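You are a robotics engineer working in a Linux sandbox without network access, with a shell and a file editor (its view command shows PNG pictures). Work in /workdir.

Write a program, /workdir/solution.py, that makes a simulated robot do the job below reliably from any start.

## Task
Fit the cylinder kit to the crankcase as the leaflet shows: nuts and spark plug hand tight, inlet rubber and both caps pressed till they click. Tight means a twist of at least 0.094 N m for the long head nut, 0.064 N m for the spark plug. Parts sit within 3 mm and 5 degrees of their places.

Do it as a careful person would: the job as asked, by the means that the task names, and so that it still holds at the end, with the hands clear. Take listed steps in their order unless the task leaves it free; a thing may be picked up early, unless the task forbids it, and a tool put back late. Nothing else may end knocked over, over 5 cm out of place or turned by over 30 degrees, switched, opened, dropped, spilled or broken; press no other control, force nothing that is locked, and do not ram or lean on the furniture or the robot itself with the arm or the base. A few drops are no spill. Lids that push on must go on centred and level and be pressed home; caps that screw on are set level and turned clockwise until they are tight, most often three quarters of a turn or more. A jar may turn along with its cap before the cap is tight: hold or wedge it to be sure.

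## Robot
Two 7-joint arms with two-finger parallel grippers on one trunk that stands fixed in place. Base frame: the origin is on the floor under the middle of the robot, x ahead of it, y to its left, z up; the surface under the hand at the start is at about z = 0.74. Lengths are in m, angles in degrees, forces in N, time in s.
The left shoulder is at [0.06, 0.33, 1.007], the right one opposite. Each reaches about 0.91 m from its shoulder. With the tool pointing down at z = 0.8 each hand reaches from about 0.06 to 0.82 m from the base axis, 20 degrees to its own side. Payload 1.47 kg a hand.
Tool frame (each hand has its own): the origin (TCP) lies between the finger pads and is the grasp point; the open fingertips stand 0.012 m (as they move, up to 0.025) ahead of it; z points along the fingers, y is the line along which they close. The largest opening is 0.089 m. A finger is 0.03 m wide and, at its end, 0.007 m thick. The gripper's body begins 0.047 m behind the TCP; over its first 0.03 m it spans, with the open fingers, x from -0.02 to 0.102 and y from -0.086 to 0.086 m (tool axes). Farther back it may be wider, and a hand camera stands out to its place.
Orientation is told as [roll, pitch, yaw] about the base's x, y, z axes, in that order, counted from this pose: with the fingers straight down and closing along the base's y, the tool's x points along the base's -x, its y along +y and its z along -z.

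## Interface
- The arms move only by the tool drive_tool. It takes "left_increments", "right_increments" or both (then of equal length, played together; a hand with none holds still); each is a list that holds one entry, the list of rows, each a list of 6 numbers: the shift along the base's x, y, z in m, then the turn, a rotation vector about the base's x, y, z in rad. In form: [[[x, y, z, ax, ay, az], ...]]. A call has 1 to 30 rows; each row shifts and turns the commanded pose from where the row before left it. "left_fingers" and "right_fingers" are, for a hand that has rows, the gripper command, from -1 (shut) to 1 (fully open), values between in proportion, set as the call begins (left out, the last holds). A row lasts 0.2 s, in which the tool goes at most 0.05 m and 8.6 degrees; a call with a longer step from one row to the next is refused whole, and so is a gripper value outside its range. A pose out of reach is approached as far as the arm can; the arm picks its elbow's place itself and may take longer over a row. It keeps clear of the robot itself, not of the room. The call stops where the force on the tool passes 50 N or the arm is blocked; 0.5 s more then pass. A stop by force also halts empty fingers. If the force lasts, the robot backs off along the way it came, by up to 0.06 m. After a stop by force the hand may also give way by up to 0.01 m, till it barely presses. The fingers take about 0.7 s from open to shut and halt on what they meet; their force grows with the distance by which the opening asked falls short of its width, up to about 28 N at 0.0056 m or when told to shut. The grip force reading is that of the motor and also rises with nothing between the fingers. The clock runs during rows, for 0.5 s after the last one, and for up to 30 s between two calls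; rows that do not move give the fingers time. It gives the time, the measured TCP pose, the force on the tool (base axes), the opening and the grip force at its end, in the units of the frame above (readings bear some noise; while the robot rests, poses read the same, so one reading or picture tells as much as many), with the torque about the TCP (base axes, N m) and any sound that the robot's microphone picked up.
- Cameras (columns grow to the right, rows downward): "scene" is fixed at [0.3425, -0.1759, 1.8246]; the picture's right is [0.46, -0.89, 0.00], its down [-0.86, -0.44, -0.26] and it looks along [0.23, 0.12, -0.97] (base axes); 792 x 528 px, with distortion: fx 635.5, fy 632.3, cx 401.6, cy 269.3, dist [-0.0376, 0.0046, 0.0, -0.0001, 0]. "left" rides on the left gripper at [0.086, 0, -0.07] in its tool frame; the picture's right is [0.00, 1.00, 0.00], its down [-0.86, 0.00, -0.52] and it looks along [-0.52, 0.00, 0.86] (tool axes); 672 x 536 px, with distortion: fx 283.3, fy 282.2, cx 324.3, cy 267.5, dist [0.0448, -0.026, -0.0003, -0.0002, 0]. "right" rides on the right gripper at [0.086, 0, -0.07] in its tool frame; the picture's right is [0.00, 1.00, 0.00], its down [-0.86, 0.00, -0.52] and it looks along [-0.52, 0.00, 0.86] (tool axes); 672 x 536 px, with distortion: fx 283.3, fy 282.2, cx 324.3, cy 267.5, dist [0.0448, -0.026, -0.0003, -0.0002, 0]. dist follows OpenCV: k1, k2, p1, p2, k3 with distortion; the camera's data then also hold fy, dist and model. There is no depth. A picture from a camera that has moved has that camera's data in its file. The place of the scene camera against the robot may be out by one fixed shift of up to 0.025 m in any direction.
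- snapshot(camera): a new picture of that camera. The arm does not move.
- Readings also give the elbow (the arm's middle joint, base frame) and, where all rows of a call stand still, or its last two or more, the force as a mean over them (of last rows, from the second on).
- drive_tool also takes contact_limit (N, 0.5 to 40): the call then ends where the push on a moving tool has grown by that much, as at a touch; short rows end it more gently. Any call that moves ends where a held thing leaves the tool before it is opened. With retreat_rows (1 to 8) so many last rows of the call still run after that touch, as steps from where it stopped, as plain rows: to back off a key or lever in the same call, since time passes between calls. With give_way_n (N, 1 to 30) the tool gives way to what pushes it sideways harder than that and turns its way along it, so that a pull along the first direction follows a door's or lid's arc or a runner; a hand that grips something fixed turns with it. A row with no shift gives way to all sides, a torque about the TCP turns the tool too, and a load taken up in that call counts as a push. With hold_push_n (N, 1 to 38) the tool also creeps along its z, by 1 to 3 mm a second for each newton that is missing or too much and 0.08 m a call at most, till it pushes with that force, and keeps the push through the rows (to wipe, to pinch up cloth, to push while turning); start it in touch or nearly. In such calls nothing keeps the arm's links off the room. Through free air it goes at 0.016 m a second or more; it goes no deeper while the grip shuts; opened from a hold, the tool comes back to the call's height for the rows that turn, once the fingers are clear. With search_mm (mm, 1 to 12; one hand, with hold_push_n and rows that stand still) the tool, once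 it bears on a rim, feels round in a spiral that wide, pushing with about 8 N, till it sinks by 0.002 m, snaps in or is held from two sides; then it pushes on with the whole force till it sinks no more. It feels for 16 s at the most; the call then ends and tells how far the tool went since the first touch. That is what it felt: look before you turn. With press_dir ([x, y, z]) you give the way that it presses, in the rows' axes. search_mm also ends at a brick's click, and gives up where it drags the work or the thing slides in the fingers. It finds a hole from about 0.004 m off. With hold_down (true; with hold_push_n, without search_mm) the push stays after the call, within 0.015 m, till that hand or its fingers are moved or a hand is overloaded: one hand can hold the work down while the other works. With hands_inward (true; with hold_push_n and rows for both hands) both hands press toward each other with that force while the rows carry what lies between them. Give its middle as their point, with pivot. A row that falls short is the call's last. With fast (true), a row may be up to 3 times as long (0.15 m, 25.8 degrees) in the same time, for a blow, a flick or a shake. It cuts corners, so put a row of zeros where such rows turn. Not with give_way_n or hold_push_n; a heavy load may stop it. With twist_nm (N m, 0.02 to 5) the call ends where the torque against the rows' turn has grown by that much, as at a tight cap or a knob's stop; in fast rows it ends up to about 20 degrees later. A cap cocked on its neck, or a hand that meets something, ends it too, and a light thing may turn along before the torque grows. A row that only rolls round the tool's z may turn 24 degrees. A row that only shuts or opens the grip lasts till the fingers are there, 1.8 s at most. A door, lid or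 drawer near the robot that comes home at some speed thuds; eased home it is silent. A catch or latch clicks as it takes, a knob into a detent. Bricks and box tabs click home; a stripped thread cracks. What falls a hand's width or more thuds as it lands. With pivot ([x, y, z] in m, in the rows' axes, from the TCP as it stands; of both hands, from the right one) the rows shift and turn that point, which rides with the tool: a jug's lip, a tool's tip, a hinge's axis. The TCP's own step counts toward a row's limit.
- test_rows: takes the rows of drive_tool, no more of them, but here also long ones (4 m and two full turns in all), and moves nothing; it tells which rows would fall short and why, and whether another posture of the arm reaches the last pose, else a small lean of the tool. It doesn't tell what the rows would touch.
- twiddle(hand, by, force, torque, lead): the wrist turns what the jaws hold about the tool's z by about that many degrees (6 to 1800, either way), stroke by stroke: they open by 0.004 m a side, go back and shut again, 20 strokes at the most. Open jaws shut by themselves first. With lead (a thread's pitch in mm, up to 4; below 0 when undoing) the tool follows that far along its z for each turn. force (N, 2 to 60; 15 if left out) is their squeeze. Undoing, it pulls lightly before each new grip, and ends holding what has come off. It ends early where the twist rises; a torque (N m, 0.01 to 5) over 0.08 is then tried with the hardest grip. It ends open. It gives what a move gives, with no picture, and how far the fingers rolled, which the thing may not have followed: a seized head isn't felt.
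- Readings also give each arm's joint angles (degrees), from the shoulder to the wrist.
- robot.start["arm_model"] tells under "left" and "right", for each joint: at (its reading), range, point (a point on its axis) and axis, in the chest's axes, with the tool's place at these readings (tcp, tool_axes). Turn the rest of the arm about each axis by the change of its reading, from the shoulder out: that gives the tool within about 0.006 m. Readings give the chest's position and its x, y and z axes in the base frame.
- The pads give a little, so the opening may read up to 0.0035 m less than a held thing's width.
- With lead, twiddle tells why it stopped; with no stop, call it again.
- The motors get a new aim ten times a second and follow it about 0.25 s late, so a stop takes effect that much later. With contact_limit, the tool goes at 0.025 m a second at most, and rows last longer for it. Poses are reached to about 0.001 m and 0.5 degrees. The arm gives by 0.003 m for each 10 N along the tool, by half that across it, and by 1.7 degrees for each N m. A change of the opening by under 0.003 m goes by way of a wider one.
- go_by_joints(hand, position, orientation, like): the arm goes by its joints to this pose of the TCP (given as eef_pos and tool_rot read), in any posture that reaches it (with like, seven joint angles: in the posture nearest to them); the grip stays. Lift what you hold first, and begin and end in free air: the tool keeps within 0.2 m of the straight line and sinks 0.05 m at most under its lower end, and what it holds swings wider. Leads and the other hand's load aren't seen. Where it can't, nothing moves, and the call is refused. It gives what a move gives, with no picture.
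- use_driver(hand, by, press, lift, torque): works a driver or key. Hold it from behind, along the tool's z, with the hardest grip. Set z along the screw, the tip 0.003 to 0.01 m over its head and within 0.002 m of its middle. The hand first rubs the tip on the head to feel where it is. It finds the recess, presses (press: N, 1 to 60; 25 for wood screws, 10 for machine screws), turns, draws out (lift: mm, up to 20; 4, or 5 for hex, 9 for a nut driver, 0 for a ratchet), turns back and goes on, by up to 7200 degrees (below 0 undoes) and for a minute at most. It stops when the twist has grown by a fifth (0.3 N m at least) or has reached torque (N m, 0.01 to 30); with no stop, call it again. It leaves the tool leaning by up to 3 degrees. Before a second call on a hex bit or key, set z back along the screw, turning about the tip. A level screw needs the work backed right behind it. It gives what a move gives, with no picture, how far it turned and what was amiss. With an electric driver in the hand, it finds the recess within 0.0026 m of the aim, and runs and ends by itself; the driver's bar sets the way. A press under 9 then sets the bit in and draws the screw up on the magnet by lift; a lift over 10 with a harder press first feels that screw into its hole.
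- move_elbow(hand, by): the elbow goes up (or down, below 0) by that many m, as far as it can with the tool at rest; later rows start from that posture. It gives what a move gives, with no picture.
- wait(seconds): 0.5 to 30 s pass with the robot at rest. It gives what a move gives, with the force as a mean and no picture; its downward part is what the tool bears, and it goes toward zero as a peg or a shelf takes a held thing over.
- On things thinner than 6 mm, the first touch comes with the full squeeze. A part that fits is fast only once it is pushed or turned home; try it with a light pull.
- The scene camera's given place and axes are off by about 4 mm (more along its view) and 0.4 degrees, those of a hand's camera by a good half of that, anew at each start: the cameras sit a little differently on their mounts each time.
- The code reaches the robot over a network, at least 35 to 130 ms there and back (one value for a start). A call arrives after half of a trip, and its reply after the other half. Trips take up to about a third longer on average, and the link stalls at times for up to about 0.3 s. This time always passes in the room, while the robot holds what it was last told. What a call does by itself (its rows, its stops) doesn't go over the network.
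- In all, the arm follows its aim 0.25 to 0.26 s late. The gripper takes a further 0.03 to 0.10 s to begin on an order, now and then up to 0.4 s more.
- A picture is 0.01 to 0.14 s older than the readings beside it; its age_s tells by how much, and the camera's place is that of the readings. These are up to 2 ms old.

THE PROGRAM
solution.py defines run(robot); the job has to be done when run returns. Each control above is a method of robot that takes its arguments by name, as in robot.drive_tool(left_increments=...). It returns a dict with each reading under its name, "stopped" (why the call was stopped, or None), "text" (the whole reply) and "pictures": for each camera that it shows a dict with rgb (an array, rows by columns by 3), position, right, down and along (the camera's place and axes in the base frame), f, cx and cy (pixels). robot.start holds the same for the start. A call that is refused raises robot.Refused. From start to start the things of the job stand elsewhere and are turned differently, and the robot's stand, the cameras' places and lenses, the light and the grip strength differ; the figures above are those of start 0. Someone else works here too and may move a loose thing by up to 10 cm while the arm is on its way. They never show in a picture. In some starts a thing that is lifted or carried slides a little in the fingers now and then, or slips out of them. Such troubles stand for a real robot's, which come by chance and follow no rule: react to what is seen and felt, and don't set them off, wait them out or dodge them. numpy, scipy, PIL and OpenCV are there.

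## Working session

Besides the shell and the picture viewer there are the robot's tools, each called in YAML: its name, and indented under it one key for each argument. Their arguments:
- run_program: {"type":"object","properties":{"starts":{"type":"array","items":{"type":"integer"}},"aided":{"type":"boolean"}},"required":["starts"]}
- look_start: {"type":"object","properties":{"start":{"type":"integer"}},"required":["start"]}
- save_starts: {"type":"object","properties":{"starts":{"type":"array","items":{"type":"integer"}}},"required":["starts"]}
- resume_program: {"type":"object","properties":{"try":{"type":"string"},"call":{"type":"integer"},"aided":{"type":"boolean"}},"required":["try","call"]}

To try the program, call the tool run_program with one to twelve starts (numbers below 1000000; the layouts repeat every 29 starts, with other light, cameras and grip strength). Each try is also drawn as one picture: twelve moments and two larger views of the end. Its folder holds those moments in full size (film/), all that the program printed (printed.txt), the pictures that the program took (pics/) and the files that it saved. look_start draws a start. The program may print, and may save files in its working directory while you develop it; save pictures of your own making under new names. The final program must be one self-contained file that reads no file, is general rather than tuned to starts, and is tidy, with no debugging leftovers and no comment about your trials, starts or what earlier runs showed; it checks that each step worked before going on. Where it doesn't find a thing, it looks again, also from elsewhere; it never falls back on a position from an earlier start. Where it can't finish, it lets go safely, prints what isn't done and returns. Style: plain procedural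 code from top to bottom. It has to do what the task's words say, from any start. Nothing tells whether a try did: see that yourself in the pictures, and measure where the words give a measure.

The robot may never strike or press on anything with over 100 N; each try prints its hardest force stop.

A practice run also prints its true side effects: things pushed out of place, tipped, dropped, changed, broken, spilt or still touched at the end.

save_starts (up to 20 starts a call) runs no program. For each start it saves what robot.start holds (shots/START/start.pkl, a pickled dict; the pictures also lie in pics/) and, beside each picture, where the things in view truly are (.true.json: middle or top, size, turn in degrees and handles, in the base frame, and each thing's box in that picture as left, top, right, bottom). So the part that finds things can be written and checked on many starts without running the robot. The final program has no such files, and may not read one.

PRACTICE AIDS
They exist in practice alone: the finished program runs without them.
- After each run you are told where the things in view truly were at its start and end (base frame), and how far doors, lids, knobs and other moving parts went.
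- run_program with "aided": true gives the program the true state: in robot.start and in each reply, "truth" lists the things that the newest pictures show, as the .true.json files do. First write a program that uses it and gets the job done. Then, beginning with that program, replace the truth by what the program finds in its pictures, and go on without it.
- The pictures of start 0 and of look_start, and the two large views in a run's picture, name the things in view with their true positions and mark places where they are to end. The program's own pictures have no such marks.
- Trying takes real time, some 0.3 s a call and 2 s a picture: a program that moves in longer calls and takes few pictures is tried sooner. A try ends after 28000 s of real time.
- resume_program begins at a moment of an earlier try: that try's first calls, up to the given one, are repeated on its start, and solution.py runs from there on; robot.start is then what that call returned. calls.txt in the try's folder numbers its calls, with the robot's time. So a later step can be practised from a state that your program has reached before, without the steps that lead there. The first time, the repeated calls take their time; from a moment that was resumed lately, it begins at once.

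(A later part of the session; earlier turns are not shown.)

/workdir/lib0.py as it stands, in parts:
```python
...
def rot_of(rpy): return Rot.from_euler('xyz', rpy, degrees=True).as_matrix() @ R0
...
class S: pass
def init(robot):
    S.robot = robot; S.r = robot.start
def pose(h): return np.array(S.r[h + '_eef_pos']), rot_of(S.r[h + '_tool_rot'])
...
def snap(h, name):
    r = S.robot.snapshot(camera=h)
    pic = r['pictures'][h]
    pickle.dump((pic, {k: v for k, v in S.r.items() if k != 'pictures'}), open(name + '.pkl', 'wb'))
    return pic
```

View /workdir/v/a.png

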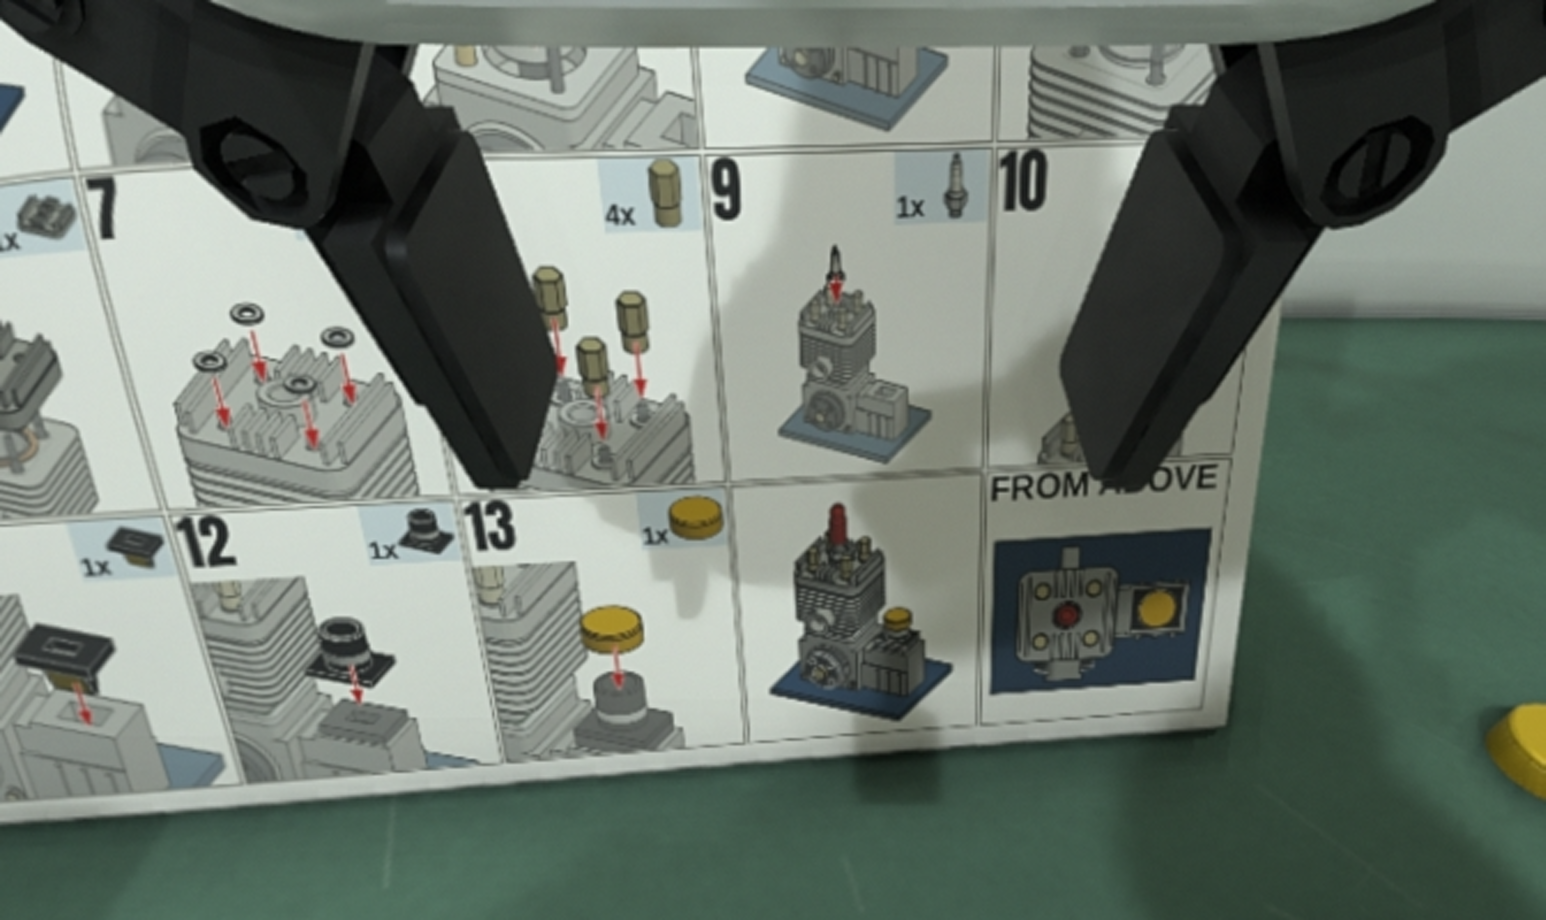

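View /workdir/v/b.png

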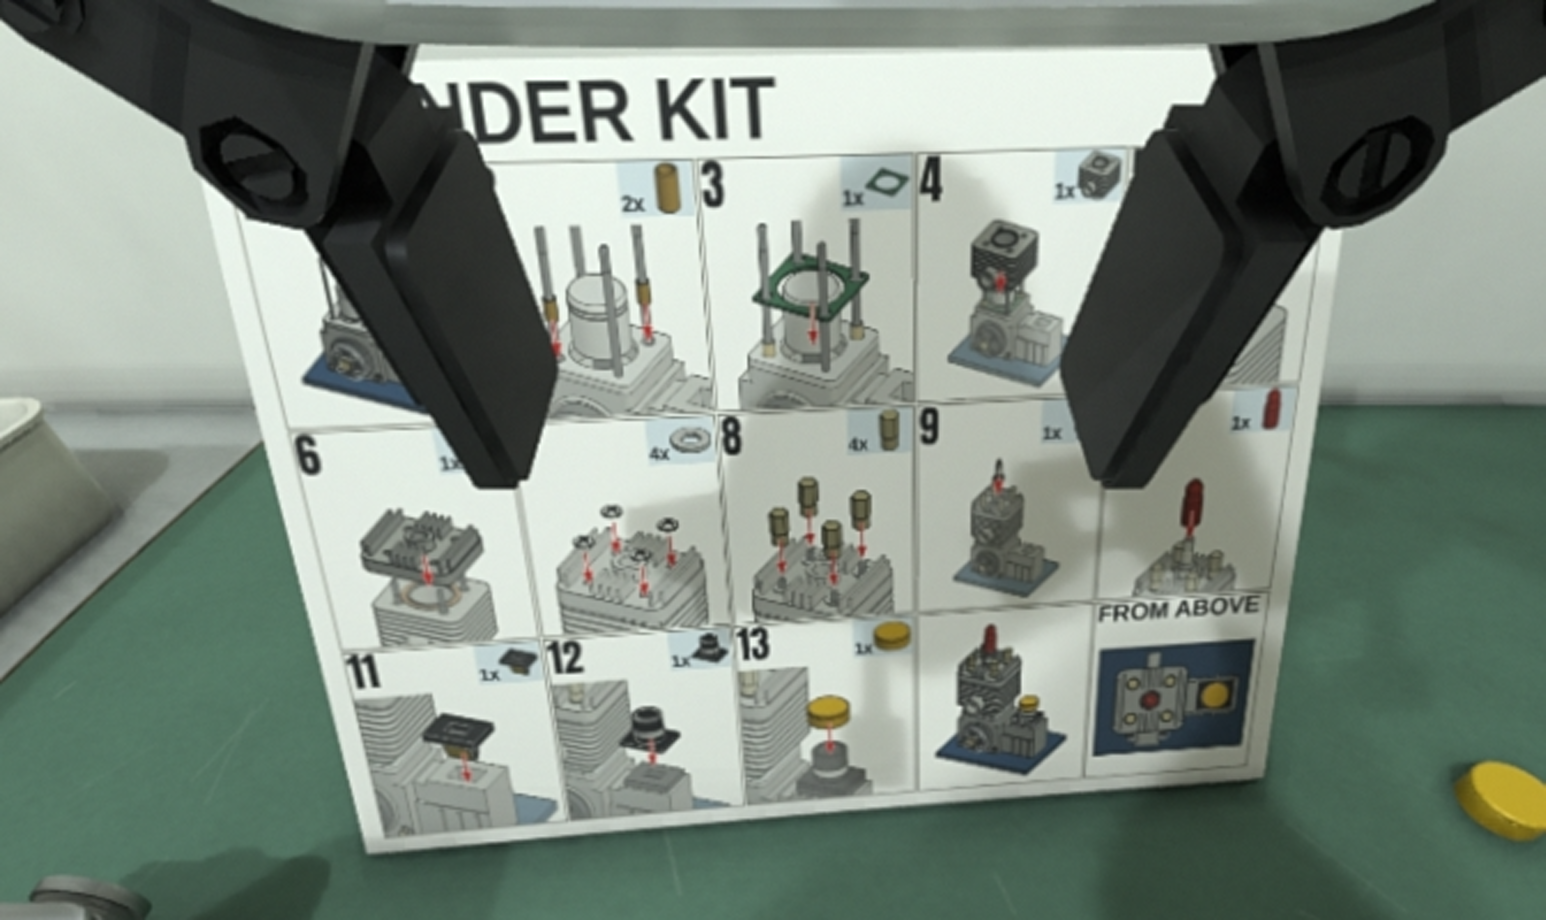

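```bash
cd /workdir; cat lib0.py > solution.py; cat >> solution.py <<'E'
def both(pl, Rl, pr, Rr):
    rows={}
    dd={}
    for h,p,R in (('left',pl,Rl),('right',pr,Rr)):
        p0,Ra=pose(h); dd[h]=np.r_[np.array(p)-p0, Rot.from_matrix(R@Ra.T).as_rotvec()]
    n=int(max(1,*[np.ceil(np.linalg.norm(d[:3])/0.04) for d in dd.values()],*[np.ceil(np.degrees(np.linalg.norm(d[3:]))/7.5) for d in dd.values()]))
    S.r=S.robot.drive_tool(**{h+'_increments':[[list(map(float,d/n))]*n+[[0.0]*6]] for h,d in dd.items()})
    if S.r['stopped']: print(S.r['stopped'])
def run(robot):
    init(robot)
    T=robot.start['truth']
    g=[t for t in T if t['name']=='green base gasket'][0]['centre']
    x0=g[0]; y0=g[1]-0.21
    R=rot_of([0,15,0])
    i=0
    for x,yl,yr in ((x0-0.04,0.31,-0.31),(x0+0.13,0.31,-0.31),(x0+0.13,0.40,-0.07),(x0-0.04,0.40,-0.03)):
        both([x,yl+y0*(yl<0.35),1.0],R,[x,yr+y0*(yr<-0.2),1.0],R)
        print(S.r['left_eef_pos'],S.r['right_eef_pos'])
        if i<2: snap('left',f'sl{i}')
        snap('right',f'sr{i}'); i+=1
    both([0.25,0.5,1.1],rot_of([0,0,0]),[0.25,-0.5,1.1],rot_of([0,0,0]))
    snap('scene','ss')
E
```

```text
(no output)
```

run_program:
  starts: [0,1,2,3,4,5,6,7,8,9,10,11]
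  aided: true

```text
start 0: the program ran to its end; ended at 13 s after 12 calls; force stops 0; side effects: none; picture: runs/004_start0/film.png
truly, at the start (base frame, m): crankcase stand middle [0.493, 0.044, 0.833], turned -175.0 degrees; hollow dowel middle [0.568, 0.254, 0.757], turned -180.0 degrees; hollow dowel middle [0.541, 0.223, 0.757], turned 34.0 degrees; green base gasket middle [0.461, 0.225, 0.758], turned -91.0 degrees; cylinder barrel middle [0.679, 0.247, 0.791], turned 92.0 degrees; copper head gasket middle [0.513, 0.338, 0.758], turned -91.0 degrees; cylinder head middle [0.449, -0.37, 0.758], turned -176.0 degrees; head washer middle [0.44, -0.148, 0.758], turned -91.0 degrees; head washer middle [0.44, -0.19, 0.758], turned -91.0 degrees; head washer middle [0.439, -0.232, 0.758], turned -91.0 degrees; head washer middle [0.439, -0.274, 0.758], turned -91.0 degrees; reed valve block middle [0.444, 0.432, 0.756], turned 179.0 degrees; long head nut middle [0.714, -0.219, 0.753], turned -165.0 degrees; long head nut middle [0.461, -0.063, 0.753], turned 179.0 degrees; long head nut middle [0.66, -0.418, 0.753], turned 37.0 degrees; long head nut middle [0.43, -0.081, 0.753], turned -15.0 degrees
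truly, at the end (base frame, m): crankcase stand middle [0.493, 0.044, 0.833], turned -175.0 degrees; hollow dowel middle [0.568, 0.254, 0.757], turned -180.0 degrees; hollow dowel middle [0.541, 0.223, 0.757], turned 34.0 degrees; green base gasket middle [0.461, 0.225, 0.758], turned -91.0 degrees; cylinder barrel middle [0.679, 0.247, 0.791], turned 92.0 degrees; copper head gasket middle [0.513, 0.338, 0.758], turned -91.0 degrees; cylinder head middle [0.449, -0.37, 0.758], turned -176.0 degrees; head washer middle [0.44, -0.148, 0.758], turned -91.0 degrees; head washer middle [0.44, -0.19, 0.758], turned -91.0 degrees; head washer middle [0.439, -0.232, 0.758], turned -91.0 degrees; head washer middle [0.439, -0.274, 0.758], turned -91.0 degrees; reed valve block middle [0.444, 0.432, 0.756], turned 179.0 degrees; long head nut middle [0.714, -0.219, 0.753], turned -165.0 degrees; long head nut middle [0.461, -0.063, 0.753], turned 179.0 degrees; long head nut middle [0.66, -0.418, 0.753], turned 37.0 degrees; long head nut middle [0.43, -0.081, 0.753], turned -15.0 degrees
[0.4195, 0.325, 0.9984] [0.4213, -0.294, 0.9999]
[0.5928, 0.3242, 0.9999] [0.59, -0.2938, 1.0005]
[0.5908, 0.4004, 0.9996] [0.5934, -0.0722, 0.9985]
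[0.4223, 0.4001, 1.0011] [0.4187, -0.0292, 0.9989]

start 1: the program ran to its end; ended at 14 s after 12 calls; force stops 0; side effects: none; picture: runs/004_start1/film.png
truly, at the start (base frame, m): crankcase stand middle [0.574, 0.007, 0.833], turned -83.0 degrees; hollow dowel middle [0.458, 0.085, 0.748], turned -94.0 degrees; hollow dowel middle [0.413, 0.239, 0.748], turned 167.0 degrees; green base gasket middle [0.518, 0.21, 0.758], turned -90.0 degrees; cylinder barrel middle [0.72, 0.194, 0.791], turned -24.0 degrees; copper head gasket middle [0.568, 0.324, 0.758], turned -90.0 degrees; cylinder head middle [0.676, -0.394, 0.758], turned -23.0 degrees; head washer middle [0.495, -0.16, 0.758], turned -90.0 degrees; head washer middle [0.495, -0.202, 0.758], turned -90.0 degrees; head washer middle [0.495, -0.244, 0.758], turned -90.0 degrees; head washer middle [0.495, -0.286, 0.758], turned -90.0 degrees; reed valve block middle [0.474, 0.316, 0.765], turned -144.0 degrees; long head nut middle [0.434, -0.137, 0.753], turned -23.0 degrees; long head nut middle [0.775, -0.291, 0.753], turned 146.0 degrees; long head nut middle [0.742, -0.154, 0.762], turned 135.0 degrees; long head nut middle [0.518, -0.339, 0.762], turned -5.0 degrees
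truly, at the end (base frame, m): crankcase stand middle [0.574, 0.007, 0.833], turned -83.0 degrees; hollow dowel middle [0.458, 0.085, 0.748], turned -94.0 degrees; hollow dowel middle [0.413, 0.239, 0.748], turned 167.0 degrees; green base gasket middle [0.518, 0.21, 0.758], turned -90.0 degrees; cylinder barrel middle [0.72, 0.194, 0.791], turned -24.0 degrees; copper head gasket middle [0.568, 0.324, 0.758], turned -90.0 degrees; cylinder head middle [0.676, -0.394, 0.758], turned -23.0 degrees; head washer middle [0.495, -0.16, 0.758], turned -90.0 degrees; head washer middle [0.495, -0.202, 0.758], turned -90.0 degrees; head washer middle [0.495, -0.244, 0.758], turned -90.0 degrees; head washer middle [0.495, -0.286, 0.758], turned -90.0 degrees; reed valve block middle [0.474, 0.316, 0.765], turned -144.0 degrees; long head nut middle [0.434, -0.137, 0.753], turned -23.0 degrees; long head nut middle [0.775, -0.291, 0.753], turned 146.0 degrees; long head nut middle [0.742, -0.154, 0.762], turned 135.0 degrees; long head nut middle [0.518, -0.339, 0.762], turned -5.0 degrees
[0.477, 0.311, 1.0001] [0.4786, -0.3102, 1.0005]
[0.6479, 0.3087, 0.9994] [0.6477, -0.3093, 1.0002]
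[0.6488, 0.3698, 1.0003] [0.6458, -0.17, 0.9996]
[0.4771, 0.4002, 0.9997] [0.4778, -0.0306, 1.0002]

start 2: the program ran to its end; ended at 12 s after 12 calls; force stops 0; side effects: none; picture: runs/004_start2/film.png
truly, at the start (base frame, m): crankcase stand middle [0.471, 0.125, 0.833], turned -102.0 degrees; hollow dowel middle [0.404, 0.436, 0.748], turned 95.0 degrees; hollow dowel middle [0.51, 0.508, 0.748], turned -61.0 degrees; green base gasket middle [0.468, 0.31, 0.758], turned -90.0 degrees; cylinder barrel middle [0.68, 0.386, 0.791], turned -83.0 degrees; copper head gasket middle [0.518, 0.424, 0.758], turned -90.0 degrees; cylinder head middle [0.478, -0.258, 0.761], turned -164.0 degrees; head washer middle [0.423, -0.064, 0.758], turned -90.0 degrees; head washer middle [0.423, -0.106, 0.758], turned -90.0 degrees; head washer middle [0.424, -0.148, 0.758], turned -90.0 degrees; head washer middle [0.424, -0.19, 0.758], turned -90.0 degrees; reed valve block middle [0.724, 0.479, 0.756], turned 140.0 degrees; long head nut middle [0.462, -0.007, 0.753], turned -90.0 degrees; long head nut middle [0.523, -0.173, 0.762], turned -18.0 degrees; long head nut middle [0.505, -0.034, 0.762], turned 138.0 degrees; long head nut middle [0.663, 0.135, 0.753], turned -13.0 degrees
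truly, at the end (base frame, m): crankcase stand middle [0.471, 0.125, 0.833], turned -102.0 degrees; hollow dowel middle [0.404, 0.436, 0.748], turned 95.0 degrees; hollow dowel middle [0.51, 0.508, 0.748], turned -61.0 degrees; green base gasket middle [0.468, 0.31, 0.758], turned -90.0 degrees; cylinder barrel middle [0.68, 0.386, 0.791], turned -83.0 degrees; copper head gasket middle [0.518, 0.424, 0.758], turned -90.0 degrees; cylinder head middle [0.478, -0.258, 0.761], turned -164.0 degrees; head washer middle [0.423, -0.064, 0.758], turned -90.0 degrees; head washer middle [0.423, -0.106, 0.758], turned -90.0 degrees; head washer middle [0.424, -0.148, 0.758], turned -90.0 degrees; head washer middle [0.424, -0.19, 0.758], turned -90.0 degrees; reed valve block middle [0.724, 0.479, 0.756], turned 140.0 degrees; long head nut middle [0.462, -0.007, 0.753], turned -90.0 degrees; long head nut middle [0.523, -0.173, 0.762], turned -18.0 degrees; long head nut middle [0.505, -0.034, 0.762], turned 138.0 degrees; long head nut middle [0.663, 0.135, 0.753], turned -13.0 degrees
[0.4273, 0.4105, 0.9989] [0.4278, -0.2098, 1.001]
[0.5987, 0.4097, 1.0005] [0.5992, -0.2097, 0.9994]
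[0.598, 0.4002, 1.0007] [0.5972, -0.0709, 0.9985]
[0.4287, 0.3989, 1.0] [0.4275, -0.0298, 1.0014]
stopped in row 9 (right hand): the arm was blocked (upper arm on something outside); the commanded pose is now the measured one

start 3: the program ran to its end; ended at 14 s after 12 calls; force stops 0; side effects: none; picture: runs/004_start3/film.png
truly, at the start (base frame, m): crankcase stand middle [0.56, -0.023, 0.833], turned -1.0 degrees; hollow dowel middle [0.507, 0.403, 0.748], turned -143.0 degrees; hollow dowel middle [0.617, 0.125, 0.748], turned 124.0 degrees; green base gasket middle [0.518, 0.21, 0.758], turned -90.0 degrees; cylinder barrel middle [0.729, 0.164, 0.791], turned 82.0 degrees; copper head gasket middle [0.568, 0.324, 0.758], turned -90.0 degrees; cylinder head middle [0.806, -0.319, 0.753], turned -88.0 degrees; head washer middle [0.495, -0.16, 0.758], turned -90.0 degrees; head washer middle [0.495, -0.202, 0.758], turned -90.0 degrees; head washer middle [0.495, -0.244, 0.758], turned -90.0 degrees; head washer middle [0.495, -0.286, 0.758], turned -90.0 degrees; reed valve block middle [0.648, 0.418, 0.756], turned 126.0 degrees; long head nut middle [0.755, 0.086, 0.753], turned -161.0 degrees; long head nut middle [0.467, -0.249, 0.762], turned 164.0 degrees; long head nut middle [0.455, -0.133, 0.753], turned -57.0 degrees; long head nut middle [0.465, -0.286, 0.762], turned 33.0 degrees
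truly, at the end (base frame, m): crankcase stand middle [0.56, -0.023, 0.833], turned -1.0 degrees; hollow dowel middle [0.507, 0.403, 0.748], turned -143.0 degrees; hollow dowel middle [0.617, 0.125, 0.748], turned 124.0 degrees; green base gasket middle [0.518, 0.21, 0.758], turned -90.0 degrees; cylinder barrel middle [0.729, 0.164, 0.791], turned 82.0 degrees; copper head gasket middle [0.568, 0.324, 0.758], turned -90.0 degrees; cylinder head middle [0.806, -0.319, 0.753], turned -88.0 degrees; head washer middle [0.495, -0.16, 0.758], turned -90.0 degrees; head washer middle [0.495, -0.202, 0.758], turned -90.0 degrees; head washer middle [0.495, -0.244, 0.758], turned -90.0 degrees; head washer middle [0.495, -0.286, 0.758], turned -90.0 degrees; reed valve block middle [0.648, 0.418, 0.756], turned 126.0 degrees; long head nut middle [0.755, 0.086, 0.753], turned -161.0 degrees; long head nut middle [0.467, -0.249, 0.762], turned 164.0 degrees; long head nut middle [0.455, -0.133, 0.753], turned -57.0 degrees; long head nut middle [0.465, -0.286, 0.762], turned 33.0 degrees
[0.4785, 0.3111, 1.0006] [0.4777, -0.3099, 0.9998]
[0.6475, 0.3092, 0.9994] [0.6491, -0.3105, 0.9992]
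[0.6483, 0.3738, 0.9997] [0.6472, -0.1732, 0.9989]
[0.4773, 0.3994, 1.0004] [0.4774, -0.0293, 1.0006]

start 4: the program ran to its end; ended at 12 s after 12 calls; force stops 0; side effects: none; picture: runs/004_start4/film.png
truly, at the start (base frame, m): crankcase stand middle [0.521, 0.064, 0.833], turned -129.0 degrees; hollow dowel middle [0.455, 0.304, 0.748], turned 18.0 degrees; hollow dowel middle [0.434, 0.469, 0.748], turned 153.0 degrees; green base gasket middle [0.518, 0.26, 0.758], turned -90.0 degrees; cylinder barrel middle [0.682, 0.245, 0.791], turned -93.0 degrees; copper head gasket middle [0.568, 0.374, 0.758], turned -90.0 degrees; cylinder head middle [0.738, -0.164, 0.763], turned -81.0 degrees; head washer middle [0.495, -0.11, 0.758], turned -90.0 degrees; head washer middle [0.495, -0.152, 0.758], turned -90.0 degrees; head washer middle [0.495, -0.194, 0.758], turned -90.0 degrees; head washer middle [0.495, -0.236, 0.758], turned -90.0 degrees; reed valve block middle [0.527, 0.476, 0.756], turned 5.0 degrees; long head nut middle [0.622, -0.352, 0.753], turned 35.0 degrees; long head nut middle [0.461, -0.322, 0.753], turned -161.0 degrees; long head nut middle [0.818, -0.27, 0.753], turned 75.0 degrees; long head nut middle [0.697, -0.386, 0.753], turned 45.0 degrees
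truly, at the end (base frame, m): crankcase stand middle [0.521, 0.064, 0.833], turned -129.0 degrees; hollow dowel middle [0.455, 0.304, 0.748], turned 18.0 degrees; hollow dowel middle [0.434, 0.469, 0.748], turned 153.0 degrees; green base gasket middle [0.518, 0.26, 0.758], turned -90.0 degrees; cylinder barrel middle [0.682, 0.245, 0.791], turned -93.0 degrees; copper head gasket middle [0.568, 0.374, 0.758], turned -90.0 degrees; cylinder head middle [0.738, -0.164, 0.763], turned -81.0 degrees; head washer middle [0.495, -0.11, 0.758], turned -90.0 degrees; head washer middle [0.495, -0.152, 0.758], turned -90.0 degrees; head washer middle [0.495, -0.194, 0.758], turned -90.0 degrees; head washer middle [0.495, -0.236, 0.758], turned -90.0 degrees; reed valve block middle [0.527, 0.476, 0.756], turned 5.0 degrees; long head nut middle [0.622, -0.352, 0.753], turned 35.0 degrees; long head nut middle [0.461, -0.322, 0.753], turned -161.0 degrees; long head nut middle [0.818, -0.27, 0.753], turned 75.0 degrees; long head nut middle [0.697, -0.386, 0.753], turned 45.0 degrees
[0.4785, 0.3625, 0.9994] [0.478, -0.2607, 1.0008]
[0.6484, 0.3571, 1.0019] [0.6477, -0.2597, 0.9988]
[0.6476, 0.3834, 1.0001] [0.6467, -0.1748, 0.9986]
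[0.4774, 0.3998, 0.9994] [0.4797, -0.03, 1.0003]
stopped in row 14 (right hand): the arm was blocked (forearm on something outside); the commanded pose is now the measured one

start 5: the program ran to its end; ended at 13 s after 12 calls; force stops 0; side effects: none; picture: runs/004_start5/film.png
truly, at the start (base frame, m): crankcase stand middle [0.633, 0.097, 0.833], turned -86.0 degrees; hollow dowel middle [0.506, 0.399, 0.757], turned -36.0 degrees; hollow dowel middle [0.607, 0.495, 0.748], turned -100.0 degrees; green base gasket middle [0.557, 0.303, 0.758], turned -90.0 degrees; cylinder barrel middle [0.668, 0.275, 0.791], turned 80.0 degrees; copper head gasket middle [0.607, 0.417, 0.758], turned -90.0 degrees; cylinder head middle [0.789, -0.195, 0.758], turned -52.0 degrees; head washer middle [0.495, -0.06, 0.758], turned -90.0 degrees; head washer middle [0.495, -0.102, 0.758], turned -90.0 degrees; head washer middle [0.495, -0.144, 0.758], turned -90.0 degrees; head washer middle [0.495, -0.186, 0.758], turned -90.0 degrees; reed valve block middle [0.724, 0.383, 0.76], turned -16.0 degrees; long head nut middle [0.757, 0.154, 0.753], turned -1.0 degrees; long head nut middle [0.492, 0.017, 0.753], turned 170.0 degrees; long head nut middle [0.517, -0.283, 0.753], turned -106.0 degrees; long head nut middle [0.421, -0.082, 0.753], turned 0.0 degrees
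truly, at the end (base frame, m): crankcase stand middle [0.633, 0.097, 0.833], turned -86.0 degrees; hollow dowel middle [0.506, 0.399, 0.757], turned -36.0 degrees; hollow dowel middle [0.607, 0.495, 0.748], turned -100.0 degrees; green base gasket middle [0.557, 0.303, 0.758], turned -90.0 degrees; cylinder barrel middle [0.668, 0.275, 0.791], turned 80.0 degrees; copper head gasket middle [0.607, 0.417, 0.758], turned -90.0 degrees; cylinder head middle [0.789, -0.195, 0.758], turned -52.0 degrees; head washer middle [0.495, -0.06, 0.758], turned -90.0 degrees; head washer middle [0.495, -0.102, 0.758], turned -90.0 degrees; head washer middle [0.495, -0.144, 0.758], turned -90.0 degrees; head washer middle [0.495, -0.186, 0.758], turned -90.0 degrees; reed valve block middle [0.724, 0.383, 0.76], turned -16.0 degrees; long head nut middle [0.757, 0.154, 0.753], turned -1.0 degrees; long head nut middle [0.492, 0.017, 0.753], turned 170.0 degrees; long head nut middle [0.517, -0.283, 0.753], turned -106.0 degrees; long head nut middle [0.421, -0.082, 0.753], turned 0.0 degrees
[0.5176, 0.4023, 0.9995] [0.5171, -0.2164, 0.9996]
[0.6628, 0.4029, 1.0005] [0.658, -0.2176, 1.0001]
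[0.664, 0.4029, 1.0001] [0.6579, -0.2134, 0.9989]
[0.5159, 0.3992, 0.9996] [0.5162, -0.0312, 1.0008]
stopped in row 15 (right hand): the arm was blocked (forearm on something outside); the commanded pose is now the measured one

start 6: the program ran to its end; ended at 12 s after 12 calls; force stops 0; side effects: none; picture: runs/004_start6/film.png
truly, at the start (base frame, m): crankcase stand middle [0.41, 0.08, 0.833], turned -85.0 degrees; hollow dowel middle [0.562, 0.224, 0.757], turned -48.0 degrees; hollow dowel middle [0.323, 0.207, 0.757], turned -121.0 degrees; green base gasket middle [0.368, 0.26, 0.758], turned -90.0 degrees; cylinder barrel middle [0.531, 0.5, 0.785], turned -20.0 degrees; copper head gasket middle [0.418, 0.374, 0.758], turned -90.0 degrees; cylinder head middle [0.453, -0.382, 0.758], turned -117.0 degrees; head washer middle [0.353, -0.148, 0.758], turned -93.0 degrees; head washer middle [0.351, -0.19, 0.758], turned -93.0 degrees; head washer middle [0.349, -0.232, 0.758], turned -93.0 degrees; head washer middle [0.346, -0.274, 0.758], turned -93.0 degrees; reed valve block middle [0.628, 0.359, 0.756], turned -120.0 degrees; long head nut middle [0.645, -0.35, 0.753], turned -85.0 degrees; long head nut middle [0.306, 0.037, 0.753], turned 129.0 degrees; long head nut middle [0.262, -0.204, 0.753], turned 82.0 degrees; long head nut middle [0.418, -0.227, 0.762], turned 12.0 degrees
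truly, at the end (base frame, m): crankcase stand middle [0.41, 0.08, 0.833], turned -85.0 degrees; hollow dowel middle [0.562, 0.224, 0.757], turned -48.0 degrees; hollow dowel middle [0.323, 0.207, 0.757], turned -121.0 degrees; green base gasket middle [0.368, 0.26, 0.758], turned -90.0 degrees; cylinder barrel middle [0.531, 0.5, 0.785], turned -20.0 degrees; copper head gasket middle [0.418, 0.374, 0.758], turned -90.0 degrees; cylinder head middle [0.453, -0.382, 0.758], turned -117.0 degrees; head washer middle [0.353, -0.148, 0.758], turned -93.0 degrees; head washer middle [0.351, -0.19, 0.758], turned -93.0 degrees; head washer middle [0.349, -0.232, 0.758], turned -93.0 degrees; head washer middle [0.346, -0.274, 0.758], turned -93.0 degrees; reed valve block middle [0.628, 0.359, 0.756], turned -120.0 degrees; long head nut middle [0.645, -0.35, 0.753], turned -85.0 degrees; long head nut middle [0.306, 0.037, 0.753], turned 129.0 degrees; long head nut middle [0.262, -0.204, 0.753], turned 82.0 degrees; long head nut middle [0.418, -0.227, 0.762], turned 12.0 degrees
[0.3273, 0.3591, 1.0011] [0.3279, -0.2597, 0.9991]
[0.4982, 0.3618, 0.996] [0.4984, -0.2615, 1.0]
[0.4978, 0.3998, 1.0025] [0.4966, -0.0685, 1.0007]
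[0.3262, 0.3995, 0.999] [0.3275, -0.0298, 1.0013]
stopped in row 14 (right hand): the arm was blocked; the commanded pose is now the measured one

start 7: the program ran to its end; ended at 12 s after 12 calls; force stops 0; side effects: none; picture: runs/004_start7/film.png
truly, at the start (base frame, m): crankcase stand middle [0.648, 0.097, 0.833], turned -78.0 degrees; hollow dowel middle [0.643, 0.524, 0.748], turned 84.0 degrees; hollow dowel middle [0.796, 0.434, 0.748], turned 109.0 degrees; green base gasket middle [0.468, 0.31, 0.758], turned -90.0 degrees; cylinder barrel middle [0.462, 0.173, 0.782], turned -63.0 degrees; copper head gasket middle [0.518, 0.424, 0.758], turned -90.0 degrees; cylinder head middle [0.588, -0.091, 0.768], turned 179.0 degrees; head washer middle [0.445, -0.06, 0.758], turned -90.0 degrees; head washer middle [0.445, -0.102, 0.758], turned -90.0 degrees; head washer middle [0.445, -0.144, 0.758], turned -90.0 degrees; head washer middle [0.445, -0.186, 0.758], turned -90.0 degrees; reed valve block middle [0.433, 0.435, 0.765], turned -121.0 degrees; long head nut middle [0.612, -0.284, 0.753], turned -133.0 degrees; long head nut middle [0.38, -0.033, 0.753], turned -61.0 degrees; long head nut middle [0.524, 0.057, 0.753], turned 176.0 degrees; long head nut middle [0.47, 0.03, 0.753], turned -134.0 degrees
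truly, at the end (base frame, m): crankcase stand middle [0.648, 0.097, 0.833], turned -78.0 degrees; hollow dowel middle [0.643, 0.524, 0.748], turned 84.0 degrees; hollow dowel middle [0.796, 0.434, 0.748], turned 109.0 degrees; green base gasket middle [0.468, 0.31, 0.758], turned -90.0 degrees; cylinder barrel middle [0.462, 0.173, 0.782], turned -63.0 degrees; copper head gasket middle [0.518, 0.424, 0.758], turned -90.0 degrees; cylinder head middle [0.588, -0.091, 0.768], turned 179.0 degrees; head washer middle [0.445, -0.06, 0.758], turned -90.0 degrees; head washer middle [0.445, -0.102, 0.758], turned -90.0 degrees; head washer middle [0.445, -0.144, 0.758], turned -90.0 degrees; head washer middle [0.445, -0.186, 0.758], turned -90.0 degrees; reed valve block middle [0.433, 0.435, 0.765], turned -121.0 degrees; long head nut middle [0.612, -0.284, 0.753], turned -133.0 degrees; long head nut middle [0.38, -0.033, 0.753], turned -61.0 degrees; long head nut middle [0.524, 0.057, 0.753], turned 176.0 degrees; long head nut middle [0.47, 0.03, 0.753], turned -134.0 degrees
[0.4267, 0.4098, 1.0037] [0.4287, -0.21, 0.9999]
[0.5989, 0.4101, 0.9969] [0.5977, -0.2082, 1.0011]
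[0.5979, 0.3989, 1.0014] [0.5997, -0.0785, 1.0004]
[0.4285, 0.4011, 0.9964] [0.4278, -0.0316, 0.9991]
stopped in row 9 (right hand): the arm was blocked; the commanded pose is now the measured one

start 8: the program ran to its end; ended at 14 s after 12 calls; force stops 0; side effects: none; picture: runs/004_start8/film.png
truly, at the start (base frame, m): crankcase stand middle [0.505, 0.005, 0.833], turned 174.0 degrees; hollow dowel middle [0.629, 0.336, 0.748], turned 179.0 degrees; hollow dowel middle [0.535, 0.399, 0.748], turned 24.0 degrees; green base gasket middle [0.359, 0.208, 0.758], turned -93.0 degrees; cylinder barrel middle [0.48, 0.209, 0.791], turned -93.0 degrees; copper head gasket middle [0.414, 0.319, 0.758], turned -93.0 degrees; cylinder head middle [0.465, -0.187, 0.766], turned -72.0 degrees; head washer middle [0.345, -0.16, 0.758], turned -90.0 degrees; head washer middle [0.345, -0.202, 0.758], turned -90.0 degrees; head washer middle [0.345, -0.244, 0.758], turned -90.0 degrees; head washer middle [0.345, -0.286, 0.758], turned -90.0 degrees; reed valve block middle [0.293, 0.271, 0.756], turned -70.0 degrees; long head nut middle [0.287, -0.293, 0.753], turned -175.0 degrees; long head nut middle [0.298, 0.095, 0.753], turned -81.0 degrees; long head nut middle [0.59, -0.101, 0.753], turned 74.0 degrees; long head nut middle [0.354, 0.101, 0.753], turned -110.0 degrees
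truly, at the end (base frame, m): crankcase stand middle [0.505, 0.005, 0.833], turned 174.0 degrees; hollow dowel middle [0.629, 0.336, 0.748], turned 179.0 degrees; hollow dowel middle [0.535, 0.399, 0.748], turned 24.0 degrees; green base gasket middle [0.359, 0.208, 0.758], turned -93.0 degrees; cylinder barrel middle [0.48, 0.209, 0.791], turned -93.0 degrees; copper head gasket middle [0.414, 0.319, 0.758], turned -93.0 degrees; cylinder head middle [0.465, -0.187, 0.766], turned -72.0 degrees; head washer middle [0.345, -0.16, 0.758], turned -90.0 degrees; head washer middle [0.345, -0.202, 0.758], turned -90.0 degrees; head washer middle [0.345, -0.244, 0.758], turned -90.0 degrees; head washer middle [0.345, -0.286, 0.758], turned -90.0 degrees; reed valve block middle [0.293, 0.271, 0.756], turned -70.0 degrees; long head nut middle [0.287, -0.293, 0.753], turned -175.0 degrees; long head nut middle [0.298, 0.095, 0.753], turned -81.0 degrees; long head nut middle [0.59, -0.101, 0.753], turned 74.0 degrees; long head nut middle [0.354, 0.101, 0.753], turned -110.0 degrees
[0.3192, 0.3079, 0.9993] [0.3194, -0.3117, 0.9997]
[0.4896, 0.308, 1.0006] [0.4887, -0.3131, 1.0006]
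[0.4886, 0.4009, 0.9998] [0.4884, -0.0686, 1.0009]
[0.318, 0.399, 0.9994] [0.3185, -0.0309, 0.9989]

start 9: the program ran to its end; ended at 10 s after 12 calls; force stops 0; side effects: none; picture: runs/004_start9/film.png
truly, at the start (base frame, m): crankcase stand middle [0.508, 0.149, 0.833], turned 37.0 degrees; hollow dowel middle [0.751, 0.479, 0.748], turned 46.0 degrees; hollow dowel middle [0.364, 0.215, 0.748], turned -142.0 degrees; green base gasket middle [0.368, 0.36, 0.758], turned -90.0 degrees; cylinder barrel middle [0.535, 0.357, 0.791], turned -175.0 degrees; copper head gasket middle [0.418, 0.474, 0.758], turned -90.0 degrees; cylinder head middle [0.47, -0.063, 0.766], turned -113.0 degrees; head washer middle [0.345, -0.01, 0.758], turned -90.0 degrees; head washer middle [0.345, -0.052, 0.758], turned -90.0 degrees; head washer middle [0.345, -0.094, 0.758], turned -90.0 degrees; head washer middle [0.345, -0.136, 0.758], turned -90.0 degrees; reed valve block middle [0.403, 0.567, 0.756], turned -102.0 degrees; long head nut middle [0.628, 0.007, 0.753], turned 36.0 degrees; long head nut middle [0.377, -0.249, 0.753], turned 137.0 degrees; long head nut middle [0.361, 0.172, 0.753], turned 80.0 degrees; long head nut middle [0.657, -0.147, 0.753], turned 96.0 degrees
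truly, at the end (base frame, m): crankcase stand middle [0.508, 0.149, 0.833], turned 37.0 degrees; hollow dowel middle [0.751, 0.479, 0.748], turned 46.0 degrees; hollow dowel middle [0.364, 0.215, 0.748], turned -142.0 degrees; green base gasket middle [0.368, 0.36, 0.758], turned -90.0 degrees; cylinder barrel middle [0.535, 0.357, 0.791], turned -175.0 degrees; copper head gasket middle [0.418, 0.474, 0.758], turned -90.0 degrees; cylinder head middle [0.47, -0.063, 0.766], turned -113.0 degrees; head washer middle [0.345, -0.01, 0.758], turned -90.0 degrees; head washer middle [0.345, -0.052, 0.758], turned -90.0 degrees; head washer middle [0.345, -0.094, 0.758], turned -90.0 degrees; head washer middle [0.345, -0.136, 0.758], turned -90.0 degrees; reed valve block middle [0.403, 0.567, 0.756], turned -102.0 degrees; long head nut middle [0.628, 0.007, 0.753], turned 36.0 degrees; long head nut middle [0.377, -0.249, 0.753], turned 137.0 degrees; long head nut middle [0.361, 0.172, 0.753], turned 80.0 degrees; long head nut middle [0.657, -0.147, 0.753], turned 96.0 degrees
[0.327, 0.4602, 1.0014] [0.3285, -0.1593, 0.9992]
[0.5002, 0.4605, 0.9995] [0.4982, -0.1595, 1.0015]
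[0.4975, 0.4007, 0.9991] [0.4962, -0.0715, 1.0]
[0.3274, 0.3992, 1.0011] [0.3282, -0.029, 1.0003]
stopped in row 11 (right hand): the arm was blocked; the commanded pose is now the measured one

start 10: the program ran to its end; ended at 11 s after 12 calls; force stops 0; side effects: none; picture: runs/004_start10/film.png
truly, at the start (base frame, m): crankcase stand middle [0.43, 0.122, 0.833], turned 2.0 degrees; hollow dowel middle [0.358, 0.246, 0.748], turned -128.0 degrees; hollow dowel middle [0.614, 0.464, 0.757], turned 166.0 degrees; green base gasket middle [0.418, 0.31, 0.758], turned -90.0 degrees; cylinder barrel middle [0.616, 0.278, 0.791], turned -169.0 degrees; copper head gasket middle [0.468, 0.424, 0.758], turned -90.0 degrees; cylinder head middle [0.7, -0.229, 0.753], turned -114.0 degrees; head washer middle [0.395, -0.06, 0.758], turned -90.0 degrees; head washer middle [0.395, -0.102, 0.758], turned -90.0 degrees; head washer middle [0.395, -0.144, 0.758], turned -90.0 degrees; head washer middle [0.395, -0.186, 0.758], turned -90.0 degrees; reed valve block middle [0.556, 0.503, 0.758], turned 45.0 degrees; long head nut middle [0.331, -0.121, 0.753], turned -150.0 degrees; long head nut middle [0.489, -0.033, 0.762], turned 101.0 degrees; long head nut middle [0.563, 0.109, 0.753], turned -171.0 degrees; long head nut middle [0.364, -0.018, 0.753], turned -127.0 degrees
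truly, at the end (base frame, m): crankcase stand middle [0.43, 0.122, 0.833], turned 2.0 degrees; hollow dowel middle [0.358, 0.246, 0.748], turned -128.0 degrees; hollow dowel middle [0.614, 0.464, 0.757], turned 166.0 degrees; green base gasket middle [0.418, 0.31, 0.758], turned -90.0 degrees; cylinder barrel middle [0.616, 0.278, 0.791], turned -169.0 degrees; copper head gasket middle [0.468, 0.424, 0.758], turned -90.0 degrees; cylinder head middle [0.7, -0.229, 0.753], turned -114.0 degrees; head washer middle [0.395, -0.06, 0.758], turned -90.0 degrees; head washer middle [0.395, -0.102, 0.758], turned -90.0 degrees; head washer middle [0.395, -0.144, 0.758], turned -90.0 degrees; head washer middle [0.395, -0.186, 0.758], turned -90.0 degrees; reed valve block middle [0.556, 0.503, 0.758], turned 45.0 degrees; long head nut middle [0.331, -0.121, 0.753], turned -150.0 degrees; long head nut middle [0.489, -0.033, 0.762], turned 101.0 degrees; long head nut middle [0.563, 0.109, 0.753], turned -171.0 degrees; long head nut middle [0.364, -0.018, 0.753], turned -127.0 degrees
[0.3783, 0.4107, 1.0012] [0.3785, -0.2102, 1.0004]
[0.5476, 0.4106, 0.9992] [0.5478, -0.2094, 0.9988]
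[0.5473, 0.3989, 0.9997] [0.5483, -0.0696, 1.0004]
[0.3779, 0.4002, 1.0004] [0.3779, -0.0319, 1.0004]
stopped in row 13 (right hand): the arm was blocked (forearm on something outside); the commanded pose is now the measured one

start 11: the program ran to its end; ended at 14 s after 12 calls; force stops 0; side effects: none; picture: runs/004_start11/film.png
truly, at the start (base frame, m): crankcase stand middle [0.563, 0.012, 0.833], turned -90.0 degrees; hollow dowel middle [0.442, 0.04, 0.748], turned -51.0 degrees; hollow dowel middle [0.799, 0.317, 0.748], turned -79.0 degrees; green base gasket middle [0.46, 0.207, 0.758], turned -89.0 degrees; cylinder barrel middle [0.656, 0.194, 0.791], turned -124.0 degrees; copper head gasket middle [0.507, 0.322, 0.758], turned -89.0 degrees; cylinder head middle [0.568, -0.157, 0.766], turned -105.0 degrees; head washer middle [0.445, -0.16, 0.758], turned -90.0 degrees; head washer middle [0.445, -0.202, 0.758], turned -90.0 degrees; head washer middle [0.445, -0.244, 0.758], turned -90.0 degrees; head washer middle [0.445, -0.286, 0.758], turned -90.0 degrees; reed valve block middle [0.532, 0.194, 0.765], turned -98.0 degrees; long head nut middle [0.378, -0.31, 0.753], turned -51.0 degrees; long head nut middle [0.456, -0.428, 0.753], turned 83.0 degrees; long head nut middle [0.404, 0.0, 0.753], turned -62.0 degrees; long head nut middle [0.378, -0.276, 0.753], turned -66.0 degrees
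truly, at the end (base frame, m): crankcase stand middle [0.563, 0.012, 0.833], turned -90.0 degrees; hollow dowel middle [0.442, 0.04, 0.748], turned -51.0 degrees; hollow dowel middle [0.799, 0.317, 0.748], turned -79.0 degrees; green base gasket middle [0.46, 0.207, 0.758], turned -89.0 degrees; cylinder barrel middle [0.656, 0.194, 0.791], turned -124.0 degrees; copper head gasket middle [0.507, 0.322, 0.758], turned -89.0 degrees; cylinder head middle [0.568, -0.157, 0.766], turned -105.0 degrees; head washer middle [0.445, -0.16, 0.758], turned -90.0 degrees; head washer middle [0.445, -0.202, 0.758], turned -90.0 degrees; head washer middle [0.445, -0.244, 0.758], turned -90.0 degrees; head washer middle [0.445, -0.286, 0.758], turned -90.0 degrees; reed valve block middle [0.532, 0.194, 0.765], turned -98.0 degrees; long head nut middle [0.378, -0.31, 0.753], turned -51.0 degrees; long head nut middle [0.456, -0.428, 0.753], turned 83.0 degrees; long head nut middle [0.404, 0.0, 0.753], turned -62.0 degrees; long head nut middle [0.378, -0.276, 0.753], turned -66.0 degrees
[0.419, 0.3076, 1.0002] [0.4198, -0.3134, 0.9996]
[0.5903, 0.3067, 1.0004] [0.5904, -0.3133, 0.9996]
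[0.5913, 0.3992, 0.999] [0.5898, -0.0695, 1.0012]
[0.4192, 0.4016, 1.0008] [0.4189, -0.0301, 0.9995]
```

```bash
ls /workdir/runs
```

```text
003_start0
004_start0
004_start1
004_start10
004_start11
004_start2
004_start3
004_start4
004_start5
004_start6
004_start7
004_start8
004_start9
```

```bash
cd /workdir; cat > cam.py <<'E'
import numpy as np, cv2, pickle, json
def load(f):
    pic, r = pickle.load(open(f,'rb')); return pic, r
def axes(pic): return np.array([pic['right'],pic['down'],pic['along']],float)
def proj(pic,P):
    P=np.asarray(P,float); q=(P-np.array(pic['position']))@axes(pic).T
    x=q[...,0]/q[...,2]; y=q[...,1]/q[...,2]
    k1,k2,p1,p2,k3=pic['dist']; r2=np.minimum(x*x+y*y,2.6); g=1+k1*r2+k2*r2*r2+k3*r2**3
    xd=x*g+2*p1*x*y+p2*(r2+2*x*x); yd=y*g+p1*(r2+2*y*y)+2*p2*x*y
    return np.stack([pic['f']*xd+pic['cx'],pic['fy']*yd+pic['cy']],-1)
def ortho(pic,x0,x1,y0,y1,z,res,interp=cv2.INTER_CUBIC):
    xs=np.arange(x1,x0,-res); ys=np.arange(y1,y0,-res)
    X,Y=np.meshgrid(xs,ys,indexing='ij')
    uv=proj(pic,np.stack([X,Y,np.full_like(X,z)],-1)).astype(np.float32)
    return cv2.remap(pic['rgb'],uv[...,0],uv[...,1],interp)
def save(n,rgb): cv2.imwrite(f'/workdir/v/{n}.png',np.ascontiguousarray(rgb[...,::-1]))
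E
python3 -c "
from cam import *
ims=[load(f'runs/004_start2/{n}.pkl')[0]['rgb'][::-1,::-1] for n in ('sl1','sr2','sr1','sl0','sr3','sr0')]
save('a',np.vstack([np.hstack(ims[:3]),np.hstack(ims[3:])]))
"
```

```text
(no output)
```

View /workdir/v/a.png

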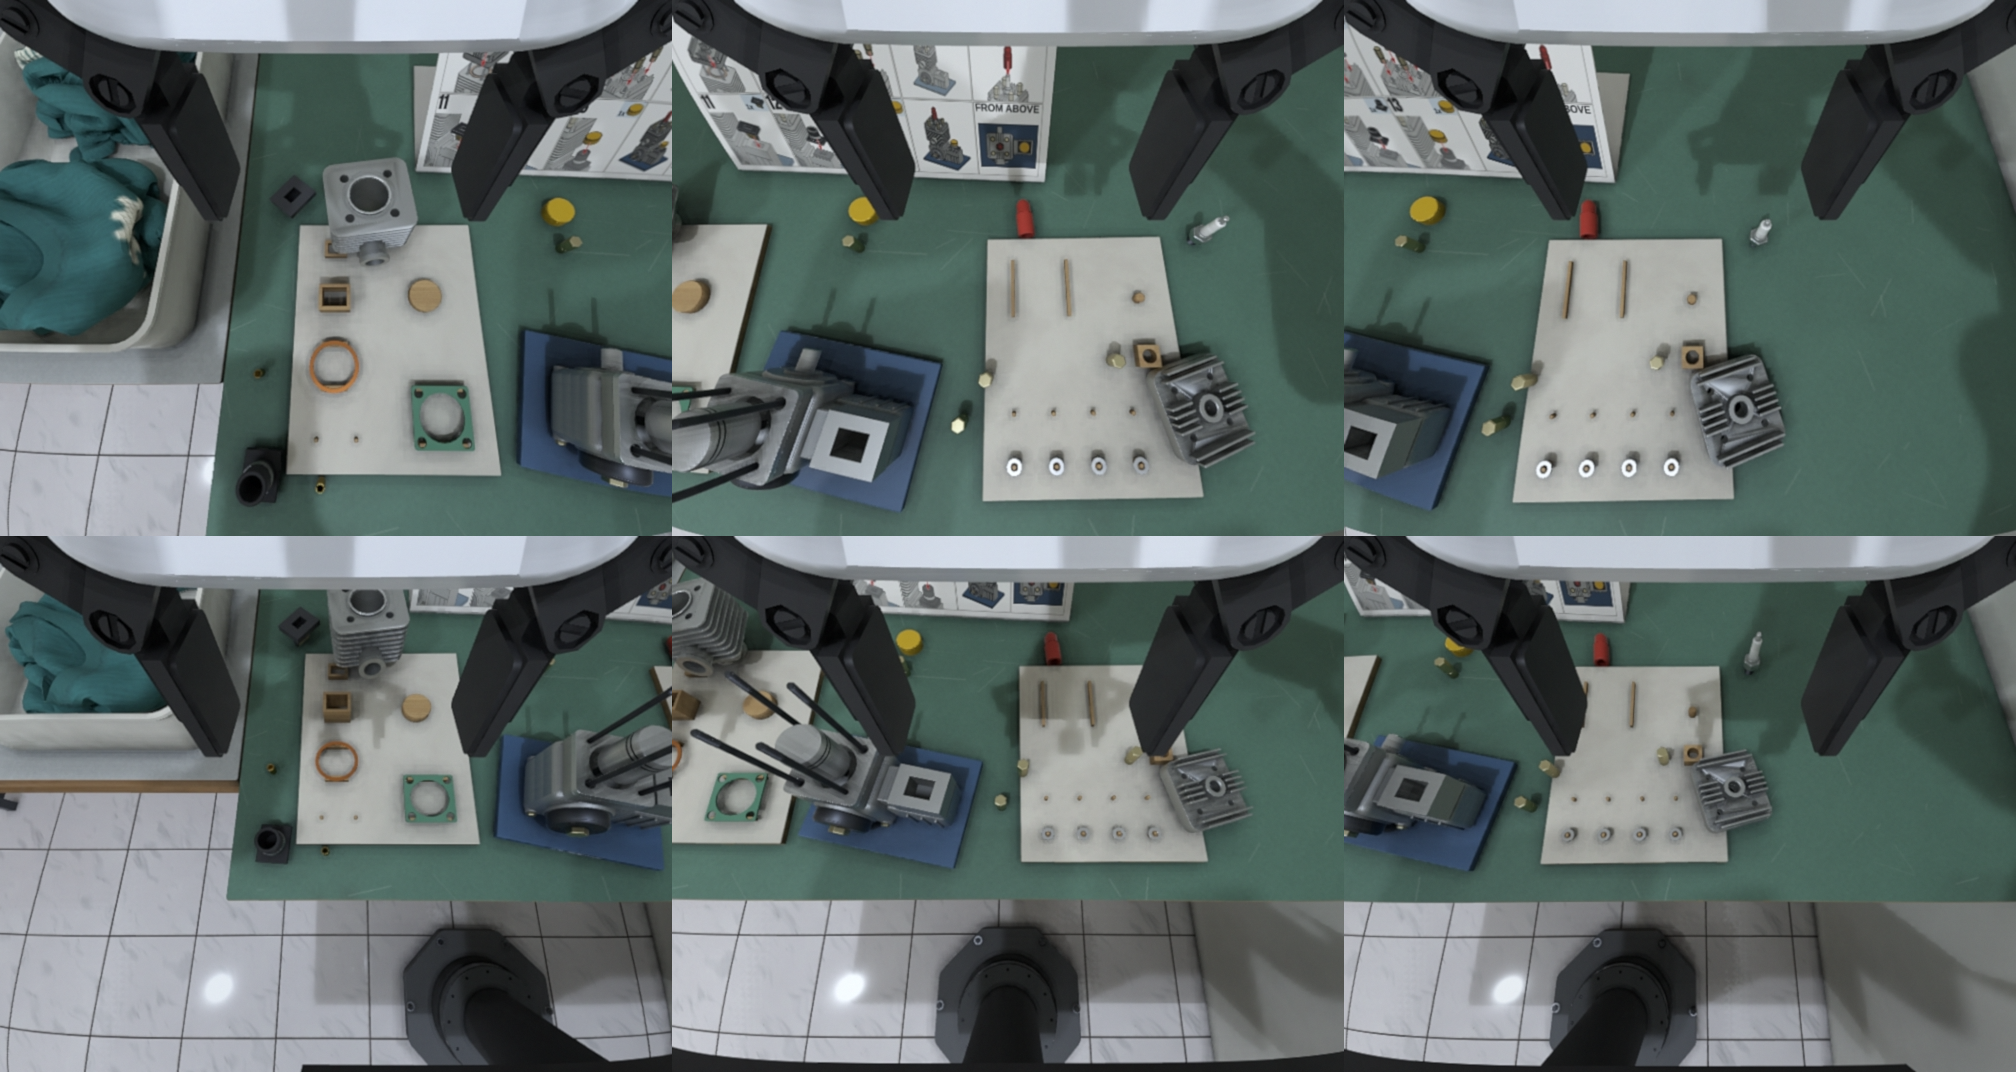

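```bash
cd /workdir; sed -i '/both(\[0.25,0.5,1.1\]/d; /snap(.scene/d; /print(S.r\[.left_eef_pos/d' solution.py; tail -8 solution.py
```

```text
    g=[t for t in T if t['name']=='green base gasket'][0]['centre']
    x0=g[0]; y0=g[1]-0.21
    R=rot_of([0,15,0])
    i=0
    for x,yl,yr in ((x0-0.04,0.31,-0.31),(x0+0.13,0.31,-0.31),(x0+0.13,0.40,-0.07),(x0-0.04,0.40,-0.03)):
        both([x,yl+y0*(yl<0.35),1.0],R,[x,yr+y0*(yr<-0.2),1.0],R)
        if i<2: snap('left',f'sl{i}')
        snap('right',f'sr{i}'); i+=1
```

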